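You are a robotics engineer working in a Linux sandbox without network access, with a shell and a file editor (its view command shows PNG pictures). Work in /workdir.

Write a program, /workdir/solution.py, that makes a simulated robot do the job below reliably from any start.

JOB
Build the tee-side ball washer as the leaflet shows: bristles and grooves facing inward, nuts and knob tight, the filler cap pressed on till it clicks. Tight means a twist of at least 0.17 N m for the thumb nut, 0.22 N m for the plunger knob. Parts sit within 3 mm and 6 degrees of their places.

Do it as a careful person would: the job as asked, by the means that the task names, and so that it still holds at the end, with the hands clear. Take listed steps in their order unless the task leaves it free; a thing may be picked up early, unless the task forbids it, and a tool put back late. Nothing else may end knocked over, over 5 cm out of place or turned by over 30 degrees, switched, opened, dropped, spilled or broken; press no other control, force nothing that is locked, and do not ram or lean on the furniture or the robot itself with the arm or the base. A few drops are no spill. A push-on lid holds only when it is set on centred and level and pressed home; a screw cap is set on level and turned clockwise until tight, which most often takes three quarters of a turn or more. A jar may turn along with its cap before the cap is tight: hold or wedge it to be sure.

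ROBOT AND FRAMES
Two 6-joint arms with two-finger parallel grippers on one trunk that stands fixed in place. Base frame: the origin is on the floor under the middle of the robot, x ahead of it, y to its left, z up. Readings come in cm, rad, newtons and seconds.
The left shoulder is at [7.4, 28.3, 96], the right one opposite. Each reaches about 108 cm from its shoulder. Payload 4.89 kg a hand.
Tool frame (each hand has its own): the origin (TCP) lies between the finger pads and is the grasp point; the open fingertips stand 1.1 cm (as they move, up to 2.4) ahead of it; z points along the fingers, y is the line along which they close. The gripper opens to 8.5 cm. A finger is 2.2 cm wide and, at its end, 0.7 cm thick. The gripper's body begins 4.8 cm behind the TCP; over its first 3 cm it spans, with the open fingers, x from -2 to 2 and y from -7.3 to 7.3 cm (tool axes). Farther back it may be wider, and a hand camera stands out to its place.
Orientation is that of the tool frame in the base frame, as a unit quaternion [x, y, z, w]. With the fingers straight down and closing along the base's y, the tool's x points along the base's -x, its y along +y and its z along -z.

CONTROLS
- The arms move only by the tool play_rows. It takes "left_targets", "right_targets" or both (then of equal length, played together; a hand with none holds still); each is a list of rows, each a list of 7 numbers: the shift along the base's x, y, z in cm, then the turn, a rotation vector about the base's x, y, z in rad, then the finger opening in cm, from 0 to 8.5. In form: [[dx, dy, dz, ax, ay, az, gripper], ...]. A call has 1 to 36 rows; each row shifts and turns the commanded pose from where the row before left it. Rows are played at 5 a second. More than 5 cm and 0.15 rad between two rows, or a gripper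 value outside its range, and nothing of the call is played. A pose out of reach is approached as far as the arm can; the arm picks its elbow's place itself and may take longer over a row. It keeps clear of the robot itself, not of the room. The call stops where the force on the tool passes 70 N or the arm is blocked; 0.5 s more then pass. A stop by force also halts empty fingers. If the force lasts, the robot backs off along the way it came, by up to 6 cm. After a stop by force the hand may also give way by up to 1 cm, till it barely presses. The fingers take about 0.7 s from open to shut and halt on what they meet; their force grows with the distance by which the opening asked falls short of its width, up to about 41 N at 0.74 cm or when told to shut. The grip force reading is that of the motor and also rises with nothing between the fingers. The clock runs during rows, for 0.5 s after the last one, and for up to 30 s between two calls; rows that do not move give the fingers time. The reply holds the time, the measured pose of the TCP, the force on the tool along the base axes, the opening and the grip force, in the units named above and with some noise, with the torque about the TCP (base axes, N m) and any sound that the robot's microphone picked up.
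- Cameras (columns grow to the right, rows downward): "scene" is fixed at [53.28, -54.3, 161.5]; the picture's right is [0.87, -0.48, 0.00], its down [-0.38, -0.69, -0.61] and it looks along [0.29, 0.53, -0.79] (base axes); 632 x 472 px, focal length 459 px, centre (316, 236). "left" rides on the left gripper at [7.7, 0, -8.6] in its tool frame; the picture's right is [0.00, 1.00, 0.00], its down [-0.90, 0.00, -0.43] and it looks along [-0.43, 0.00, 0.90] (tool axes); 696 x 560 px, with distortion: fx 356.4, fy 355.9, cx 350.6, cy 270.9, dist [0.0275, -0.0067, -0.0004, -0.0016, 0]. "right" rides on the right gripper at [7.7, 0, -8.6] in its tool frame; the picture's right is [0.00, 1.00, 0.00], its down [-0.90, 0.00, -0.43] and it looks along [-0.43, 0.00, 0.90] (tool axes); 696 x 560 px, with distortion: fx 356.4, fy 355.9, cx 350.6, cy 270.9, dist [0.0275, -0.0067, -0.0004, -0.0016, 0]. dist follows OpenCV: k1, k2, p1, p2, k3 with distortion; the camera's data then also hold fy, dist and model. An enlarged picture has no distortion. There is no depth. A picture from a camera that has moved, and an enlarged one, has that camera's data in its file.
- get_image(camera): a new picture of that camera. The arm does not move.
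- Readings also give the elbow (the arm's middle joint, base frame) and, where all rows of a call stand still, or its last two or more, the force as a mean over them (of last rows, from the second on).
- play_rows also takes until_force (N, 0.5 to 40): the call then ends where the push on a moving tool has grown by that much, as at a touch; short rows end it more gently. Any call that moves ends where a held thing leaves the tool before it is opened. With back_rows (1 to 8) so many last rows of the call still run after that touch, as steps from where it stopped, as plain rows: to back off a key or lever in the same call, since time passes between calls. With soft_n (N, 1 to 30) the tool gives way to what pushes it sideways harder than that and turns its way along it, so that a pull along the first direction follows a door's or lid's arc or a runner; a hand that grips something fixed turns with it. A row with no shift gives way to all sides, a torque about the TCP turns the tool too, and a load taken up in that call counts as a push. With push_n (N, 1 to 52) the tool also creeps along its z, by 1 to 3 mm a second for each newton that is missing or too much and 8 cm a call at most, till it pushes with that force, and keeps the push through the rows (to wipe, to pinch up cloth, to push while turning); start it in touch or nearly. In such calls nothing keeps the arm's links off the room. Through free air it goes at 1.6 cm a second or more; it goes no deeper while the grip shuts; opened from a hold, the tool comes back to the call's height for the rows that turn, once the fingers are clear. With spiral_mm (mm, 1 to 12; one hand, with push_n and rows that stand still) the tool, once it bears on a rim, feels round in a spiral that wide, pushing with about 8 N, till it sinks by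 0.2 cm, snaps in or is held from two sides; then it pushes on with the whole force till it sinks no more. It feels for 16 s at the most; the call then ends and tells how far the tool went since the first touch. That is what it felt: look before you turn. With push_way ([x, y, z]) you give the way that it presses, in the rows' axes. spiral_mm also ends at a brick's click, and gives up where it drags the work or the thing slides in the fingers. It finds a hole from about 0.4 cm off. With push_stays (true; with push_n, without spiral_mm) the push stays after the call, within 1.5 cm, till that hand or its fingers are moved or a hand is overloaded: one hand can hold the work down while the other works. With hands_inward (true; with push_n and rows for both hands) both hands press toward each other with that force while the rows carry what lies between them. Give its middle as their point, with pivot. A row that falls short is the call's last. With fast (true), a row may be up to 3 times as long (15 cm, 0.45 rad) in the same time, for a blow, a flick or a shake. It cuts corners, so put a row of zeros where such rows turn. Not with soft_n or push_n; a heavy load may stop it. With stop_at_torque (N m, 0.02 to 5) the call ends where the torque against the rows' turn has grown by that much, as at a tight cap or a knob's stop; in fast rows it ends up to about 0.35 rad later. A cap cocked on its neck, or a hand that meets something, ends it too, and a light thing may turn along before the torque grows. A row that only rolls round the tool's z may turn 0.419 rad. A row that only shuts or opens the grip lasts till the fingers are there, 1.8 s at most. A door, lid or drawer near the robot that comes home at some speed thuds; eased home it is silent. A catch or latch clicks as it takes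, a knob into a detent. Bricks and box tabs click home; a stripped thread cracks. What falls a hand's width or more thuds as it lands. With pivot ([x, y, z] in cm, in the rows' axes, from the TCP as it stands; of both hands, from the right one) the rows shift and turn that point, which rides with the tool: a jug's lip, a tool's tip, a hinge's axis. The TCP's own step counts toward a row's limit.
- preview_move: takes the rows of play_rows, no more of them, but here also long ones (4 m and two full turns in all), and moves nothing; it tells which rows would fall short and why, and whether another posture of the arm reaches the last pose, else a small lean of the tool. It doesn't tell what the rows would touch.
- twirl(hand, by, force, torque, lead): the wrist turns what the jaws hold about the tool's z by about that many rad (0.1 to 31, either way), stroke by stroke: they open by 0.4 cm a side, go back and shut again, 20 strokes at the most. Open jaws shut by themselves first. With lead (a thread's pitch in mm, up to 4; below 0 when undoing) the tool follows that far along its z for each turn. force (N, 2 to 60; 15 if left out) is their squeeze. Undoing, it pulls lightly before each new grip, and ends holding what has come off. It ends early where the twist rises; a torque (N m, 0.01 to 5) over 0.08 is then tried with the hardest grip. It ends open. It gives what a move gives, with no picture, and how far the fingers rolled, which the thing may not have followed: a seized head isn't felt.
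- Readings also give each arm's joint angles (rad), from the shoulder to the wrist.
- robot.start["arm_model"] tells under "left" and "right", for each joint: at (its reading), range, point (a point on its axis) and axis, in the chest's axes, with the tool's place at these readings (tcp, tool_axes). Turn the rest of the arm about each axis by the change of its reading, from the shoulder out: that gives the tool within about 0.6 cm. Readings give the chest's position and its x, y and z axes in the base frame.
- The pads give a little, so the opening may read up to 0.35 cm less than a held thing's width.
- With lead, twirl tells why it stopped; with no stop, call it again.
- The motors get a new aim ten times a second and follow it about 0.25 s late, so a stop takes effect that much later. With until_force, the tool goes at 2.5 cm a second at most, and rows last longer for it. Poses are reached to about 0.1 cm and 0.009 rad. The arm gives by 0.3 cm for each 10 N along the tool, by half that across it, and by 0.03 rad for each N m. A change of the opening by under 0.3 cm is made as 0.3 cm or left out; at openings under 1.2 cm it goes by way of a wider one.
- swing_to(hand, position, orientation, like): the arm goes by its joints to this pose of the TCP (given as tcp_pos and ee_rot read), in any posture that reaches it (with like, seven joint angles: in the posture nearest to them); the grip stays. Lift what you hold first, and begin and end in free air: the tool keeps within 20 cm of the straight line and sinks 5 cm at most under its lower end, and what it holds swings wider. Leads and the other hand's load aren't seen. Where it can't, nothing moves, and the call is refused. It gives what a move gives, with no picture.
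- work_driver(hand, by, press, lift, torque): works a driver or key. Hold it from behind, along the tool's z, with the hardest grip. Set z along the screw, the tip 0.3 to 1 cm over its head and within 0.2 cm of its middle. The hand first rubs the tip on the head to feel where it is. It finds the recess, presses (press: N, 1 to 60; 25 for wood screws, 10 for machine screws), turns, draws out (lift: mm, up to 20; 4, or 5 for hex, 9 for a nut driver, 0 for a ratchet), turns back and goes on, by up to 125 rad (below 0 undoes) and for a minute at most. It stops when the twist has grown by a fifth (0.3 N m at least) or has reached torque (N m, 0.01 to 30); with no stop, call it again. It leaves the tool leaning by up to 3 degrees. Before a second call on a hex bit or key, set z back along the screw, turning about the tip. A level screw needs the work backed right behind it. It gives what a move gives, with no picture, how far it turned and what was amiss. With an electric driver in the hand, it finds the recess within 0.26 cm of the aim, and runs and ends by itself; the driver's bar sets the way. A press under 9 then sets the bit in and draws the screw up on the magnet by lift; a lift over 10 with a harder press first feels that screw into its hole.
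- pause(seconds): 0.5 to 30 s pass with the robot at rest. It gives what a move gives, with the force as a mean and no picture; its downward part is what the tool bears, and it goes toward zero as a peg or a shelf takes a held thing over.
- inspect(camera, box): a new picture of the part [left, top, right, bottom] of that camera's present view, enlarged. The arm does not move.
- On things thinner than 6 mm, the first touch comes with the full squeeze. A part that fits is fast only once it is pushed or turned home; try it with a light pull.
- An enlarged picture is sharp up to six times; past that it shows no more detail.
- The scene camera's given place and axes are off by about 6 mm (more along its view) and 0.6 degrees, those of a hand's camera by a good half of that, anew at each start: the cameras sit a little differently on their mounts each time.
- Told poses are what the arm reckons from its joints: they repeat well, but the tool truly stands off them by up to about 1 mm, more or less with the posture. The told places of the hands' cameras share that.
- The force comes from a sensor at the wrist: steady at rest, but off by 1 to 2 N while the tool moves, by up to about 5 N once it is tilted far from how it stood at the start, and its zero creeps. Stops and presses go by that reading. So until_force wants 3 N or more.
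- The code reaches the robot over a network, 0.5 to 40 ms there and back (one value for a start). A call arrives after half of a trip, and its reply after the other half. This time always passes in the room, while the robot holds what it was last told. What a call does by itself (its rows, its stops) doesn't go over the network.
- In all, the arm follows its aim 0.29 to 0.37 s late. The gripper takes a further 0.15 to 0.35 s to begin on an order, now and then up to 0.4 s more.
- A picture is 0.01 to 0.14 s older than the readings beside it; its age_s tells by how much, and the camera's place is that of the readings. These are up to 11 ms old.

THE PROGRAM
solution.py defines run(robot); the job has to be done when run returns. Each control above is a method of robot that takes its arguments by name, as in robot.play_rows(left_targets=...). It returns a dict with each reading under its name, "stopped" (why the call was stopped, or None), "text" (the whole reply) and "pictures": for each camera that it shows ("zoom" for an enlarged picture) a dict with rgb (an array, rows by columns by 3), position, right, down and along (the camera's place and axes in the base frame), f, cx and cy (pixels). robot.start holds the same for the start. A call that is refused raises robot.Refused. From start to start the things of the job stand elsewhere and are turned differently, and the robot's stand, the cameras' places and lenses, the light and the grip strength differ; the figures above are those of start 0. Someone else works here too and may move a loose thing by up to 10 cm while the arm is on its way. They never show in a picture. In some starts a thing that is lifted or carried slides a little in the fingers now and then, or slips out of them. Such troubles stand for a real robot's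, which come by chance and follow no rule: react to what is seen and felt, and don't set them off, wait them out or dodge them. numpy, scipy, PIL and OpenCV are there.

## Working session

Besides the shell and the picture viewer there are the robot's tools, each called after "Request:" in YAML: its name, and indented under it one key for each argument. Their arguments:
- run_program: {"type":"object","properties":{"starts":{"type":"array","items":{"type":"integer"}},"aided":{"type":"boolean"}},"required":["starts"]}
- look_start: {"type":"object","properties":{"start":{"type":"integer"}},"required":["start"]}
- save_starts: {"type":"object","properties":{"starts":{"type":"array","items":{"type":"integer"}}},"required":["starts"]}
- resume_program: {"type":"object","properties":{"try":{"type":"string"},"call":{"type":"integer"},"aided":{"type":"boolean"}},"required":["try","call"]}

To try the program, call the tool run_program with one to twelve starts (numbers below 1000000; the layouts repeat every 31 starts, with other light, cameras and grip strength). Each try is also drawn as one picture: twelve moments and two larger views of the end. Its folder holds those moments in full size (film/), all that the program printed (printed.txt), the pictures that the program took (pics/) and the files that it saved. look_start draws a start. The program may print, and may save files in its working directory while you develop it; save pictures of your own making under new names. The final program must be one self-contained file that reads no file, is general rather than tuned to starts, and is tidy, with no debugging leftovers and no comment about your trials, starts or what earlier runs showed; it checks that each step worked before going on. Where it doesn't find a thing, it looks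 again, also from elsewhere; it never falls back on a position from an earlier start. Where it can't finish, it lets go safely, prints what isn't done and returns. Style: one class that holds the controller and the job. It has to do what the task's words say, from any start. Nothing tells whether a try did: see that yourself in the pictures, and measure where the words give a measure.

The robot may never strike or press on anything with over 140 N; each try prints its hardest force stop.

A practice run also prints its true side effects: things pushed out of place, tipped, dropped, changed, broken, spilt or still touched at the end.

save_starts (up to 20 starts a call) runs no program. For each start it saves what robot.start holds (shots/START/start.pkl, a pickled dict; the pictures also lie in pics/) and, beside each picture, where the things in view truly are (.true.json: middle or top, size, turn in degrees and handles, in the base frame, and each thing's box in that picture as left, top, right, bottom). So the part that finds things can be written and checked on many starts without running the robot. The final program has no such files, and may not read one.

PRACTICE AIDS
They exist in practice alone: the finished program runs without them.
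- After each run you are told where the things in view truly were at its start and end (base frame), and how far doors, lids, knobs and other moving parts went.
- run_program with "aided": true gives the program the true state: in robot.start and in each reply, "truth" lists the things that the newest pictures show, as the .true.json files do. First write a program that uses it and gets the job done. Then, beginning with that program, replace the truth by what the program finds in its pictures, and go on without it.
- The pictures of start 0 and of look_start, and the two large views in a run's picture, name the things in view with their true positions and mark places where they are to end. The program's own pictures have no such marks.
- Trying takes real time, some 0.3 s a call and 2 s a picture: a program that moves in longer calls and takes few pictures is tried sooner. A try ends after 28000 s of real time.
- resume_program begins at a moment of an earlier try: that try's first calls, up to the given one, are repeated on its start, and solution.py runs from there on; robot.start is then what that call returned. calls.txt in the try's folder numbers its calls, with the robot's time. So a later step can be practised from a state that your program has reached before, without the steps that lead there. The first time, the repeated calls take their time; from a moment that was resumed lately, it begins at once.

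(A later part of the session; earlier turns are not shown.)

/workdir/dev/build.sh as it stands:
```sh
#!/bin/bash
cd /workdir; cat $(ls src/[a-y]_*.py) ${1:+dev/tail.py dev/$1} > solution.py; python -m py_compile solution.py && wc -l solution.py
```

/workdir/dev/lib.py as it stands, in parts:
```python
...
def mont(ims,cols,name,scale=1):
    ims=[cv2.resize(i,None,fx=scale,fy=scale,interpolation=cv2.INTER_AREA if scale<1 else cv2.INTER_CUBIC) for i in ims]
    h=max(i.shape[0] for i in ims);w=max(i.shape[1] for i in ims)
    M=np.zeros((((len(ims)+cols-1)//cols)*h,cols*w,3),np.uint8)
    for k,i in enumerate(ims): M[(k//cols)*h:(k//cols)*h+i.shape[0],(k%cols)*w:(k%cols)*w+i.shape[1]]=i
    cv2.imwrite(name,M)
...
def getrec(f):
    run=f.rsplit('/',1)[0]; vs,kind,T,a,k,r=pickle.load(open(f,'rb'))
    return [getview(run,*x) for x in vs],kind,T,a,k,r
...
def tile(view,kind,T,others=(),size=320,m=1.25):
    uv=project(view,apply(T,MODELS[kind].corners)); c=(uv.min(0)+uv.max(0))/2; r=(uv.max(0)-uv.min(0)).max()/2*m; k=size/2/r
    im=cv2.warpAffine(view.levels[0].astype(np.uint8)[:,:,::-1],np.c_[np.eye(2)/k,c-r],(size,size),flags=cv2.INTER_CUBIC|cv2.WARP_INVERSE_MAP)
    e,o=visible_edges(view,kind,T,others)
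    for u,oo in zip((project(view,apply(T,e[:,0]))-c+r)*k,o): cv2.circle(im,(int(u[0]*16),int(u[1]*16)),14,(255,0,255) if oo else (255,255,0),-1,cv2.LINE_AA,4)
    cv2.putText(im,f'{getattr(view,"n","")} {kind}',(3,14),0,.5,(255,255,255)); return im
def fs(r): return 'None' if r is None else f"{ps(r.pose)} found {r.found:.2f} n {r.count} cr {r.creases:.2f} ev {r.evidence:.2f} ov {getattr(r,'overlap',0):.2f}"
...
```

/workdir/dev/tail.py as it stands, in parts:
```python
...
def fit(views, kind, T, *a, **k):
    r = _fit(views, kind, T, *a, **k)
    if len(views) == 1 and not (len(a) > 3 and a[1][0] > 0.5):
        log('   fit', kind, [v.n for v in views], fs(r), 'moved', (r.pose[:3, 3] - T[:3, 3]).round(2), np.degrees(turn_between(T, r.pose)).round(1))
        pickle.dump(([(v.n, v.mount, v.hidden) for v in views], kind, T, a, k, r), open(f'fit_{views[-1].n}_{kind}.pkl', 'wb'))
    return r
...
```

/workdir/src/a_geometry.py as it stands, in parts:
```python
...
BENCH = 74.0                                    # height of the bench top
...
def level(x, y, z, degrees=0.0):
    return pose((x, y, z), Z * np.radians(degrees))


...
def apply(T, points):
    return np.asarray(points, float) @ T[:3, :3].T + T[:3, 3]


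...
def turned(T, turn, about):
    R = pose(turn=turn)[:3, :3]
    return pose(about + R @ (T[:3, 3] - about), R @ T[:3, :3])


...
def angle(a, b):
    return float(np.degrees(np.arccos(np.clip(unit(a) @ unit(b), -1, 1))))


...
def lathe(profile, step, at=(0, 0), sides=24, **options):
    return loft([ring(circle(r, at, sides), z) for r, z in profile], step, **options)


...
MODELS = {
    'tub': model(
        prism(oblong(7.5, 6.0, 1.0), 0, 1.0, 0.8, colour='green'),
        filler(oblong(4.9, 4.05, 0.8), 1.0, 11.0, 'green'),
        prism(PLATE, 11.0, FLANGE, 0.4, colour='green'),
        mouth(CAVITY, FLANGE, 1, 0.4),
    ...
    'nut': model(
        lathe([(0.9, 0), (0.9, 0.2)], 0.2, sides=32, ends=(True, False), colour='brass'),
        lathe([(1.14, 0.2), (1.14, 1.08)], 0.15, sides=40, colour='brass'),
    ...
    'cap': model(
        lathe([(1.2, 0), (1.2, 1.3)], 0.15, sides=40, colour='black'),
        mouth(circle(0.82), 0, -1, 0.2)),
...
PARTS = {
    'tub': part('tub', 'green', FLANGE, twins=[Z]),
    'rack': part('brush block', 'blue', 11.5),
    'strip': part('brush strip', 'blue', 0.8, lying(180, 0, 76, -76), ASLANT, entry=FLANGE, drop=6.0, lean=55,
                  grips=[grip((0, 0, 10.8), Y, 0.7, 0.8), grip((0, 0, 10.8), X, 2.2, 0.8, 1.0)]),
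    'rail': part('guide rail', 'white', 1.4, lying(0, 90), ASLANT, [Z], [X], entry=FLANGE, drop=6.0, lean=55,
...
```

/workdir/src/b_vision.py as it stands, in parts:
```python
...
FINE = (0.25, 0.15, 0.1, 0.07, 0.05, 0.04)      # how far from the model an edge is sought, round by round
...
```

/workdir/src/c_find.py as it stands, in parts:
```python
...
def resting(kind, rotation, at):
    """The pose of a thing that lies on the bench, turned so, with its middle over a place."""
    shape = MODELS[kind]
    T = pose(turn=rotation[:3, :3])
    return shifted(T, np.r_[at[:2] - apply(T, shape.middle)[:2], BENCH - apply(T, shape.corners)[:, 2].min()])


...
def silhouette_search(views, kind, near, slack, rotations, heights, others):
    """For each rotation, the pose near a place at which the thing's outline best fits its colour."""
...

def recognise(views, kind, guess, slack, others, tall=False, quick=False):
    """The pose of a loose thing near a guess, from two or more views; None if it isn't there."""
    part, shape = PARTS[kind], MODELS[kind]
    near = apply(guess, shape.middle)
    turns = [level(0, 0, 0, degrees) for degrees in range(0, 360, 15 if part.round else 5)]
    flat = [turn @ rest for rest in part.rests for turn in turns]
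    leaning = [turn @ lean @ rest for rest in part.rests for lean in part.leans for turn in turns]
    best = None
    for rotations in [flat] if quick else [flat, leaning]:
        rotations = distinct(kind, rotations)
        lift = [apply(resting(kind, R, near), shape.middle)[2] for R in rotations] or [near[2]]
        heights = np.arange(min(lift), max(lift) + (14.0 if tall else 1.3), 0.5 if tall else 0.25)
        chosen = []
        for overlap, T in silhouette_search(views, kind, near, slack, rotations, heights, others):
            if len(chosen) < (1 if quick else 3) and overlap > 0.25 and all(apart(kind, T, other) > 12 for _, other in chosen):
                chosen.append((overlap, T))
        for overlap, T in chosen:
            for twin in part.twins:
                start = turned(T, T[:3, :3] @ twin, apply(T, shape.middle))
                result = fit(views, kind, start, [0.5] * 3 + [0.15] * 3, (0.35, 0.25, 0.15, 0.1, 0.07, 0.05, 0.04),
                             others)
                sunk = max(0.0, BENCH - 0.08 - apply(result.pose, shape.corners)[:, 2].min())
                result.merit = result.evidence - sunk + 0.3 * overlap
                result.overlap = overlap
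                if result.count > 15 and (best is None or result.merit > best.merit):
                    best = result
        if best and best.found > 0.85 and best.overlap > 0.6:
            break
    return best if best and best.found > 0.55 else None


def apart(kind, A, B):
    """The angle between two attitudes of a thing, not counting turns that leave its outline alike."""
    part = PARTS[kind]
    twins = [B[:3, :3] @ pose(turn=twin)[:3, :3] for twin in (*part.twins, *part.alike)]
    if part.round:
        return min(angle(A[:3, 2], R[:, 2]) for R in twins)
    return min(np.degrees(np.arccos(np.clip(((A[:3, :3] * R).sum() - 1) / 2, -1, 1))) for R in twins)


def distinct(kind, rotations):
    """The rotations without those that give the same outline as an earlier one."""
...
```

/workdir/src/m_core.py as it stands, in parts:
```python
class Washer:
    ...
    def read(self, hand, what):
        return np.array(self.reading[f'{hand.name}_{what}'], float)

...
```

View /workdir/pics/m.png

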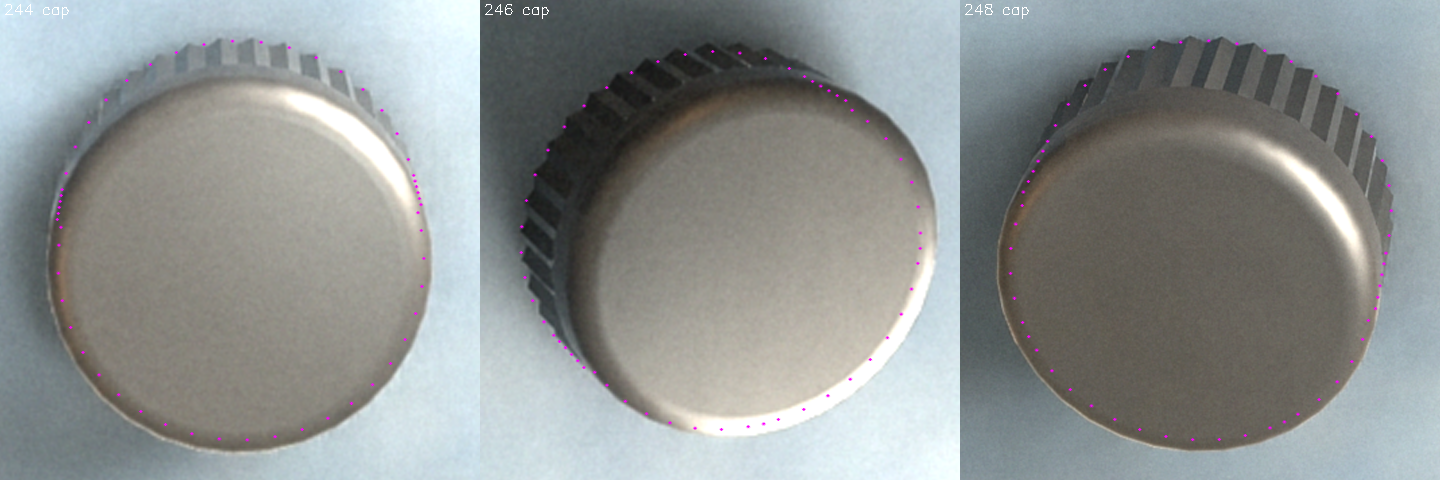

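```bash
cd /workdir; python - <<'E'
p='src/a_geometry.py'; s=open(p).read()
s=s.replace("lathe([(1.2, 0), (1.2, 1.3)], 0.15, sides=40, colour='black'),","lathe([(1.175, 0), (1.175, 1.13), (1.13, 1.25), (1.0, 1.3)], 0.2, sides=40, colour='black'),")
s=s.replace("lathe([(0.9, 0), (0.9, 0.2)], 0.2, sides=32","lathe([(0.7, 0), (0.7, 0.2)], 0.2, sides=32")
open(p,'w').write(s)
p='src/c_find.py'; s=open(p).read()
a=s.index("def recognise("); b=s.index("def apart(")
s=s[:a]+'''def recognise(views, kind, guess, slack, others, tall=False, quick=False):
    """The pose of a loose thing near a guess, from two or more views; None if it isn't there."""
    part, shape = PARTS[kind], MODELS[kind]
    near = apply(guess, shape.middle)
    turns = [level(0, 0, 0, degrees) for degrees in range(0, 360, 15 if part.round else 5)]
    flat = [turn @ rest for rest in part.rests for turn in turns]
    leaning = [turn @ lean @ rest for rest in part.rests for lean in part.leans for turn in turns]
    results = []

    def refine(T, overlap, tilt, reaches):
        result = fit(views, kind, T, (0.5, 0.5, 0.5, tilt, tilt, 0.15), reaches + FINE, others)
        sunk = max(0.0, BENCH - 0.08 - apply(result.pose, shape.corners)[:, 2].min())
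        result.merit = result.evidence - sunk + 0.3 * overlap + 0.05 * (tilt < 0.01) - 9 * (result.count < 15)
        result.overlap = overlap
        results.append(result)
        return result.pose

    for rotations in [flat] if quick else [flat, leaning]:
        rotations, chosen = distinct(kind, rotations), []
        lift = [apply(resting(kind, R, near), shape.middle)[2] for R in rotations] or [near[2]]
        heights = np.arange(min(lift), max(lift) + (16.0 if tall else 1.3), 0.5 if tall else 0.25)
        for overlap, T in silhouette_search(views, kind, near, slack, rotations, heights, others):
            if overlap > 0.25 and len(chosen) < (1 if quick else 3) and all(apart(kind, T, U) > 12 for _, U in chosen):
                chosen.append((overlap, T))
        for overlap, T in chosen:
            for twin in part.twins:
                start = turned(T, T[:3, :3] @ twin, apply(T, shape.middle))
                refine(start, overlap, 0.15, (0.35,))
                if not quick and any(angle(T[2, :3], rest[2, :3]) < 1 for rest in part.rests):
                    refine(refine(start, overlap, 1e-4, (0.7, 0.5, 0.35)), overlap, 0.15, ())
        best = max(results, key=lambda result: result.merit, default=None)
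        if best and best.found > 0.85 and best.overlap > 0.55:
            break
    return best if best and best.found > 0.6 and best.count >= 15 else None


'''+s[b:]
open(p,'w').write(s)
E
cat > dev/v11.py <<'E'
exec(open('/workdir/dev/lib.py').read())
for f in sorted(sum([glob.glob(x) for x in sys.argv[1:]],[])):
    V,kind,T,a,k,r=getrec(f); t=time.time(); r2=recognise(V,kind,*a,**k)
    print(f[5:-4],'|',fs(r2),f'{time.time()-t:.1f}s')
E
python dev/v11.py 'runs/011*/rec*' 'runs/01[456]*/rec*'
```

```text
011_start2/rec_33_cover | [74.794 -7.278 74.05 ] yaw -138.92 tilt 0.92 found 0.89 n 419 cr 0.81 ev 1.69 ov 0.79 0.8s
011_start2/rec_37_gasket | [95.685 -9.764 75.278] yaw -95.26 tilt 0.25 found 0.77 n 329 cr 0.96 ev 1.09 ov 0.79 1.1s
011_start2/rec_41_knob | [101.691   7.122  74.043] yaw -0.51 tilt 1.22 found 0.86 n 110 cr 0.00 ev 0.33 ov 0.92 0.3s
011_start2/rec_45_bumper | [ 86.809 -23.801  75.063] yaw 164.37 tilt 0.00 found 0.89 n 164 cr 0.74 ev 0.60 ov 0.83 0.3s
011_start2/rec_49_cap | [ 84.264 -41.013  74.099] yaw 4.10 tilt 1.37 found 0.93 n 106 cr 0.00 ev 0.38 ov 0.73 0.4s
011_start2/rec_54_nut | [73.357 19.325 74.084] yaw 3.01 tilt 0.00 found 0.68 n 127 cr 0.75 ev 0.25 ov 0.75 0.7s
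011_start2/rec_59_nut | [ 67.538 -38.334  74.147] yaw 2.13 tilt 0.00 found 0.96 n 128 cr 1.00 ev 0.61 ov 0.76 0.5s
011_start2/rec_63_nut | [ 70.979 -26.289  75.209] yaw -0.62 tilt 0.00 found 0.97 n 128 cr 1.00 ev 0.62 ov 0.92 0.5s
011_start2/rec_67_nut | [ 94.349 -30.36   74.916] yaw -107.35 tilt 65.92 found 0.85 n 146 cr 0.58 ev 0.44 ov 0.79 0.7s
011_start9/rec_33_cover | [70.214 -0.723 74.032] yaw -91.52 tilt 0.38 found 0.79 n 433 cr 0.87 ev 1.41 ov 0.82 1.2s
011_start9/rec_38_gasket | [95.532 20.676 74.284] yaw 95.57 tilt 0.00 found 0.84 n 328 cr 0.81 ev 1.13 ov 0.82 1.1s
011_start9/rec_43_knob | [ 71.771 -34.837  78.194] yaw -0.84 tilt 180.00 found 0.66 n 164 cr 0.68 ev 0.26 ov 0.91 0.6s
011_start9/rec_47_bumper | [ 88.168 -33.     73.98 ] yaw 26.98 tilt 0.00 found 0.77 n 162 cr 0.65 ev 0.41 ov 0.60 1.1s
011_start9/rec_51_cap | [ 96.637 -11.705  74.059] yaw -0.25 tilt 0.00 found 0.90 n 106 cr 0.00 ev 0.35 ov 0.80 0.5s
011_start9/rec_55_nut | [ 66.049 -17.369  75.081] yaw 0.38 tilt 0.00 found 0.77 n 126 cr 0.75 ev 0.35 ov 0.85 0.7s
011_start9/rec_59_nut | [ 64.025 -34.006  74.012] yaw 2.11 tilt 0.00 found 0.93 n 126 cr 0.98 ev 0.57 ov 0.77 0.5s
011_start9/rec_63_nut | [ 79.406 -10.068  74.065] yaw 2.42 tilt 0.00 found 0.92 n 127 cr 0.97 ev 0.56 ov 0.76 0.5s
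011_start9/rec_67_nut | [61.237 -9.409 74.166] yaw -0.27 tilt 0.00 found 0.95 n 125 cr 0.98 ev 0.58 ov 0.78 0.5s
014_start0/rec_37_cover | [66.443 -2.633 74.053] yaw -31.29 tilt 0.20 found 0.90 n 435 cr 0.93 ev 1.89 ov 0.81 0.8s
014_start0/rec_56_nut | [81.96   4.758 74.078] yaw 2.15 tilt 0.00 found 0.98 n 128 cr 1.00 ev 0.63 ov 0.74 0.5s
014_start12/rec_177_gasket | [ 93.674 -12.688  74.976] yaw -124.53 tilt 7.21 found 0.82 n 327 cr 0.73 ev 1.04 ov 0.80 1.2s
014_start12/rec_198_cover | [ 66.563 -13.607  73.99 ] yaw -86.62 tilt 0.54 found 0.87 n 431 cr 0.92 ev 1.73 ov 0.82 0.8s
015_start12/rec_220_nut | [ 89.277 -29.642  74.968] yaw -1.40 tilt 0.00 found 0.98 n 127 cr 1.00 ev 0.64 ov 0.88 0.5s
016_start12/rec_246_cap | [ 66.684 -43.081  74.069] yaw 0.40 tilt 0.00 found 0.92 n 106 cr 0.00 ev 0.37 ov 0.57 0.4s
```

```bash
cd /workdir; dev/build.sh x4.py
```

```text
1683 solution.py
```

Request:
resume_program:
  try: "015_start12"
  call: 240
  aided: true

```text
start 12: the program ran to its end; ended at 878 s after 71 calls; force stops 0; side effects: none; picture: runs/017_start12/film.png
truly, at the start (base frame, cm): washer tub middle [74.4, 4.7, 81.5], turned -71.0 degrees; brush strip middle [78.1, 41.7, 80.4], turned -91.0 degrees; brush strip middle [78.0, 36.7, 80.4], turned -91.0 degrees; brush strip middle [77.9, 31.7, 80.4], turned -91.0 degrees; brush strip middle [77.8, 26.7, 80.4], turned -91.0 degrees; guide rail middle [70.5, 42.8, 80.4], turned -91.0 degrees; guide rail middle [70.4, 38.3, 80.4], turned -91.0 degrees; ball paddle middle [70.2, 29.3, 82.8], turned -91.0 degrees; lid gasket middle [93.7, -12.8, 75.2], turned -124.0 degrees; washer cover middle [66.6, -13.7, 75.6], turned -86.0 degrees; splash bumper middle [82.4, -44.4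, 74.4], turned 14.0 degrees; thumb nut middle [89.3, -29.8, 75.5], turned -123.0 degrees; thumb nut middle [92.7, -24.7, 74.8], turned 129.0 degrees; thumb nut middle [72.4, -37.2, 75.5], turned 175.0 degrees; thumb nut middle [62.4, -30.8, 74.5], turned 110.0 degrees; plunger knob middle [94.2, -42.5, 76.0], turned -31.0 degrees
truly, at the end (base frame, cm): washer tub middle [69.3, 5.4, 81.5], turned -74.0 degrees; ball paddle middle [69.4, 5.4, 83.6], turned -73.0 degrees; lid gasket middle [69.3, 5.3, 86.0], turned -73.0 degrees; washer cover middle [69.4, 5.5, 87.8], turned -73.0 degrees; splash bumper middle [71.1, -7.3, 74.4], turned 81.0 degrees; thumb nut middle [74.8, 2.4, 88.3], turned -101.0 degrees; thumb nut middle [92.7, -24.7, 74.8], turned 129.0 degrees; thumb nut middle [72.4, -37.2, 75.5], turned 175.0 degrees; thumb nut middle [62.4, -30.8, 74.5], turned 110.0 degrees; plunger knob middle [69.4, 5.4, 92.4], turned -143.0 degrees; filler cap middle [66.0, 4.5, 88.5], turned -15.0 degrees; gasket rest middle [87.5, -14.5, 74.6], turned -90.0 degrees; brush block middle [74.3, 34.2, 76.0], turned -91.0 degrees
```

```bash
cd /workdir; grep -v SAVED runs/017_start12/log.txt | cut -c1-400 | awk '/truth/{n++; if(n>1 && n<7) next} {print}'
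```

```text
[242 580s/2] STEP cap
[246 587s/9]    recognise cap [244, 246] [ 66.67 -43.09  74.06] yaw 3.3 tilt 0.0 found 0.96 n 106 cr 0.00 ev 0.41 ov 0.53 0.7s
[246 587s/9]   picks cap right tool [ 66.67 -43.09  76.88] yaw -176.7 tilt 180.0 w 2.4 op 4.4 cost 0.8 then {'seat': '[65.92  4.64 87.8 ] yaw 30.9 tilt 0.0', 'height': 0.0, 'cost': 0.31} 0.7s
[248 591s/13]    fit cap [248] [ 66.65 -43.13  74.07] yaw 3.3 tilt 0.1 found 0.98 n 54 cr 0.00 ev 0.43 ov 0.00 moved [-0.02 -0.03  0.  ] [-0.   0.1  0. ]
[249 594s/14]    > rows r until_force=7 [66.66, -43.1, 76.83] F [0.1, 0.5, 0.6] T [-0.08, 0.03, 0.02] op 4.4 gf 0.0 
[251 597s/18]   took cap [66.67, -43.12, 79.36] F [-0.1, 0.5, -0.6] T [-0.09, 0.01, 0.0] op 2.41 gf 28.4 
[252 597s/19]    fit cap [252] [ 66.64 -43.05  76.59] yaw 3.3 tilt 0.7 found 0.98 n 43 cr 0.00 ev 0.34 ov 0.00 moved [-0.02  0.07 -0.  ] [-0.1  0.6  0. ]
[252 597s/19]   in_hand [0.025 0.073 2.765] [ -0.6   0.1 -57.3] op 2.41
[254 602s/24]    fit cap [254] [66.93  5.29 93.11] yaw 30.9 tilt 0.3 found 0.98 n 43 cr 0.00 ev 0.34 ov 0.00 moved [ 0.   -0.01  0.  ] [-0.3  0.3  0. ]
[254 602s/24]   in_hand [0.025 0.063 2.762] [ -1.    0.2 -57.3] op 2.41
[255 602s/25]    fit tub [255] [69.43  5.53 73.98] yaw -74.2 tilt 0.1 found 0.86 n 91 cr 0.68 ev 0.57 ov 0.00 moved [ 0.07 -0.08 -0.02] [ 0.1 -0.1 -0.1]
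[257 604s/28] home [65.971  4.47  90.536] [65.94  4.49 91.64]
[258 607s/35]    > rows r until_force=4 [65.91, 4.51, 90.81] F [0.4, 0.4, 1.6] T [-0.08, 0.09, 0.02] op 2.41 gf 28.3 stopped in row 15 TOUCH 
[258 607s/35] above seat 0.2739184633695686
[259 610s/42]    > rows r until_force=10 [65.92, 4.52, 90.8] F [0.1, 0.4, 2.2] T [-0.08, 0.08, 0.03] op 2.41 gf 28.9 stopped in row 8  TOUCH 
[259 610s/42] above seat 0.2639184633695635 {'stopped': "stopped in row 8 (right hand): the force on the tool changed by as much as was asked; the commanded pose now lies on the row's line, as far along as the tool got", 'clock': 609.5, 'stopped in row 8 (right hand)': "the force on the tool changed by as much as was asked; the commanded pose now lies on the row's line, as far along as the tool go
[260 612s/51]    > rows r until_force=20 [65.95, 4.54, 90.71] F [-0.2, -0.1, 2.4] T [-0.05, 0.08, 0.02] op 2.41 gf 29.1 stopped in row 13 TOUCH 
[260 612s/51] above seat 0.17391846336956007 {'stopped': "stopped in row 13 (right hand): the force on the tool changed by as much as was asked; the commanded pose now lies on the row's line, as far along as the tool got", 'clock': 612.5, 'stopped in row 13 (right hand)': "the force on the tool changed by as much as was asked; the commanded pose now lies on the row's line, as far along as the tool
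[261 617s/65]    > rows r until_force=30 [66.0, 4.53, 90.19] F [-4.0, -1.6, 22.6] T [-0.1, 0.11, -0.02] op 2.35 gf 28.7 heard: snap
[261 617s/65] above seat -0.34608153663043595 {'stopped': None, 'clock': 616.8, 'heard': 'snap'}
[262 622s/105]    > rows r until_force=40 [66.01, 4.54, 90.14] F [-2.6, 0.9, 3.7] T [-0.17, 0.07, 0.04] op 2.35 gf 28.6 stopped in row 21 TOUCH 
[262 622s/105] above seat -0.3960815366304331 {'stopped': "stopped in row 21 (right hand): the force on the tool changed by as much as was asked; the commanded pose now lies on the row's line, as far along as the tool got", 'clock': 622.0, 'stopped in row 21 (right hand)': "the force on the tool changed by as much as was asked; the commanded pose now lies on the row's line, as far along as the too
[265 625s/120]    fit cap [265] [65.99  4.6  87.8 ] yaw 29.0 tilt 0.4 found 1.00 n 36 cr 0.00 ev 0.30 ov 0.00 moved [-0.01 -0.02  0.42] [-0.3 -0.1 -1.8]
[265 625s/120] truth [{'name': 'thumb nut', 'centre': [74.8, 2.4, 88.3], 'size': [2.3, 2.3, 1.1], 'yaw': -101.0, 'tilt': 0, 'foot_top_z': [87.8, 88.9]}, {'name': 'filler cap', 'centre': [66.0, 4.5, 88.5], 'size': [2.4, 2.4, 1.3], 'yaw': -15.0, 'tilt': 0, 'foot_top_z': [87.8, 89.1]}]
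[265 625s/120] STEP bumper
[269 632s/126]    recognise bumper [267, 269] [ 82.45 -44.32  73.9 ] yaw 13.0 tilt 0.0 found 0.91 n 164 cr 0.89 ev 0.70 ov 0.82 0.4s
[269 632s/126]   picks bumper right tool [ 82.45 -44.32  76.46] yaw -167.0 tilt 180.0 w 2.8 op 4.8 cost 0.8 then {'seat': '[69.4   5.52 89.5 ] yaw 105.8 tilt 0.0', 'height': 0.0, 'cost': 0.41} 0.0s
[271 636s/130]    fit bumper [271] [ 82.52 -44.36  73.9 ] yaw 13.0 tilt 0.2 found 0.85 n 82 cr 0.85 ev 0.56 ov 0.00 moved [ 0.07 -0.04 -0.  ] [0.  0.2 0. ]
[272 639s/131]    > rows r until_force=7 [82.5, -44.35, 76.45] F [-0.1, 0.3, 0.6] T [-0.05, 0.0, 0.02] op 4.84 gf 0.1 
[274 642s/135]   took bumper [82.5, -44.36, 78.94] F [0.5, 0.3, -0.2] T [-0.06, 0.11, 0.01] op 2.77 gf 29.0 
[275 642s/135]    fit bumper [275] [ 82.5  -44.32  76.37] yaw 12.4 tilt 0.2 found 0.86 n 70 cr 0.78 ev 0.48 ov 0.00 moved [-0.01  0.04  0.  ] [-0.  -0.1 -0.4]
[275 642s/136]   in_hand [-0.113  0.031  2.721] [  2.   -0.  -57.3] op 2.77
[277 647s/142]    fit bumper [277] [68.35  9.07 94.22] yaw 105.9 tilt 0.1 found 0.81 n 69 cr 0.56 ev 0.37 ov 0.00 moved [-0.03  0.01 -0.  ] [-0.2 -0.3 -0. ]
[277 647s/142]   in_hand [-0.204  0.055  2.846] [  2.6   0.1 -57.2] op 2.77
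[278 647s/143]    fit tub [278] [69.35  5.5  73.98] yaw -74.1 tilt 0.0 found 0.96 n 56 cr 0.00 ev 0.43 ov 0.00 moved [-0.05 -0.02 -0.02] [-0.  -0.   0.1]
[280 650s/145] home [69.424  5.452 92.331] [69.47  5.47 94.88]
[281 653s/149]    > rows r until_force=4 [69.45, 5.43, 94.21] F [0.5, 0.5, 1.1] T [-0.07, 0.08, 0.02] op 2.77 gf 28.8 stopped in row 12 TOUCH 
[281 653s/149] above seat 1.8787157974389146
[284 656s/153]    fit bumper [284] [69.37  5.48 91.52] yaw 106.5 tilt 0.4 found 0.41 n 82 cr 0.00 ev -0.23 ov 0.00 moved [ 0.   -0.01  0.16] [0.3 0.2 0.7]
[284 656s/153] STEP knob
[288 662s/160]    recognise knob [286, 288] [ 94.26 -42.53  73.96] yaw -1.8 tilt 0.0 found 0.77 n 99 cr 0.00 ev 0.22 ov 0.92 0.6s
[288 662s/160]   picks knob right tool [ 94.26 -42.53  77.94] yaw 178.2 tilt 180.0 w 3.88 op 5.88 cost 0.4 then {'seat': '[69.35  5.51 90.4 ] yaw 90.9 tilt 0.0', 'height': 0.0, 'cost': 0.33} 0.2s
[290 668s/164]    fit knob [290] [ 94.32 -42.44  73.97] yaw -1.9 tilt 0.2 found 0.75 n 60 cr 0.00 ev 0.25 ov 0.00 moved [0.07 0.09 0.  ] [ 0.   0.2 -0.1]
[291 671s/166]    > rows r until_force=7 [94.31, -42.44, 77.97] F [0.2, 0.6, 0.5] T [-0.1, 0.06, 0.02] op 5.88 gf 0.1 
[293 674s/169]   took knob [94.33, -42.41, 80.45] F [0.1, 0.6, -0.5] T [-0.1, 0.03, 0.01] op 3.89 gf 28.9 
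[294 674s/170]    fit knob [294] [ 94.32 -42.37  76.42] yaw -1.9 tilt 2.1 found 0.89 n 57 cr 0.00 ev 0.38 ov 0.00 moved [-0.02  0.03 -0.  ] [-0.3 -2.2 -0. ]
[294 674s/170]   in_hand [0.022 0.025 4.026] [  1.9   0.2 -57.3] op 3.89
[296 680s/177]    fit knob [296] [69.31  7.56 94.28] yaw 91.1 tilt 0.6 found 0.85 n 59 cr 0.00 ev 0.34 ov 0.00 moved [-0.01 -0.01  0.01] [-0.4 -0.1  0. ]
[296 680s/177]   in_hand [0.029 0.038 4.016] [  1.6   0.3 -57.3] op 3.89
[297 680s/179]    fit tub [297] [69.33  5.5  73.99] yaw -74.1 tilt 0.0 found 1.00 n 52 cr 0.00 ev 0.43 ov 0.00 moved [-0.01 -0.   -0.01] [-0. -0.  0.]
[298 682s/182]    > rows r [69.32, 5.64, 96.2] F [0.2, -0.1, 0.4] T [0.0, 0.06, 0.03] op 3.89 gf 28.6 heard: thud
[299 683s/183] home [69.351  5.656 94.405] [69.34  5.63 96.1 ]
[300 685s/187]    > rows r until_force=4 [69.33, 5.62, 95.77] F [0.1, 0.3, 1.3] T [-0.06, 0.04, 0.01] op 3.89 gf 29.0 stopped in row 7  TOUCH 
[300 685s/187] above seat 1.365040408703436
[301 730s/269]    > twirl r by=12.5 force=15 torque=0.3 lead=1.25 [69.32, 5.69, 95.75] F [0.5, 0.3, 0.2] T [-0.05, 0.11, 0.02] op 5.68 gf 0.1 fingers rolled: 12.497 | strokes: 5
[301 730s/269] above seat 1.34504040870344 1.7166934092162327
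[302 730s/270]    fit knob [302] [69.33  5.52 90.91] yaw 108.9 tilt 0.3 found 0.92 n 50 cr 0.00 ev 0.35 ov 0.00 moved [ 0.    0.01 -0.82] [-0.2  0.1  2.9]
[303 786s/367]    > twirl r by=12.5 force=15 torque=0.3 lead=1.25 [69.4, 5.66, 95.77] F [-0.2, 0.4, 0.2] T [-0.08, 0.0, 0.02] op 5.57 gf 0.1 fingers rolled: 12.497 | strokes: 5
[303 786s/367] above seat 1.365040408703436 1.649799030260492
[304 786s/368]    fit knob [304] [69.31  5.5  91.56] yaw 105.0 tilt 0.2 found 0.18 n 50 cr 0.00 ev -0.27 ov 0.00 moved [-0.02 -0.01 -0.2 ] [ 0.1 -0.1 -1. ]
[305 841s/462]    > twirl r by=12.5 force=15 torque=0.3 lead=1.25 [69.43, 5.66, 95.72] F [0.2, -0.1, 0.0] T [-0.01, 0.07, 0.02] op 5.49 gf 0.0 fingers rolled: 12.497 | strokes: 5
[305 841s/462] above seat 1.3150404087034389 1.5925306734967724
[306 841s/463]    fit knob [306] [69.32  5.51 91.39] yaw 106.9 tilt 0.0 found 0.18 n 50 cr 0.00 ev -0.27 ov 0.00 moved [-0.01 -0.   -0.32] [ 0. -0.  1.]
[307 875s/521]    > twirl r by=12.5 force=15 torque=0.3 lead=1.25 [69.43, 5.66, 96.8] F [0.4, 0.2, 0.0] T [-0.06, 0.08, 0.04] op 0.0 gf 23.3 fingers rolled: 4.189 | strokes: 2 | stopped: the grip shut on nothing
[307 875s/521] above seat 2.395040408703437 -0.507524950488848
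[308 875s/522]    fit knob [308] [69.32  5.51 92.89] yaw 105.2 tilt 0.2 found 0.13 n 38 cr 0.00 ev -0.23 ov 0.00 moved [-0.01  0.    0.1 ] [-0.1 -0.1 -0.7]
[311 878s/526]    fit knob [311] [69.3   5.54 92.65] yaw 56.7 tilt 0.3 found 0.19 n 54 cr 0.00 ev -0.28 ov 0.00 moved [-0.    0.01 -0.13] [ 0.4  0.  -0.4]
[311 878s/526] truth [{'name': 'thumb nut', 'centre': [74.8, 2.4, 88.3], 'size': [2.3, 2.3, 1.1], 'yaw': -101.0, 'tilt': 0, 'foot_top_z': [87.8, 88.9]}, {'name': 'plunger knob', 'centre': [69.4, 5.4, 92.4], 'size': [3.9, 3.9, 4.1], 'yaw': -143.0, 'tilt': 0, 'foot_top_z': [90.3, 94.4]}, {'name': 'filler cap', 'centre': [66.0, 4.5, 88.5], 'size': [2.4, 2.4, 1.3], 'yaw': -15.0, 'tilt': 0, 'foot_top_z
```

```bash
cd /workdir; cat > dev/v12.py <<'E'
exec(open('/workdir/dev/lib.py').read())
R='runs/017_start12/'
ims=[]
for f,g in (('fit_271_bumper',2.2),('fit_277_bumper',2.2),('fit_284_bumper',2.2),('rec_288_knob',1),('fit_290_knob',1),('fit_296_knob',1)):
    V,kind,T,a,k,r=getrec(R+f+'.pkl'); v=V[-1]; v.levels[0]=(v.levels[0]*g).clip(0,255)
    ims.append(tile(v,kind,r.pose,size=480,m=1.1))
mont(ims,3,'pics/m.png')
E
python dev/v12.py
```

```text
(no output)
```

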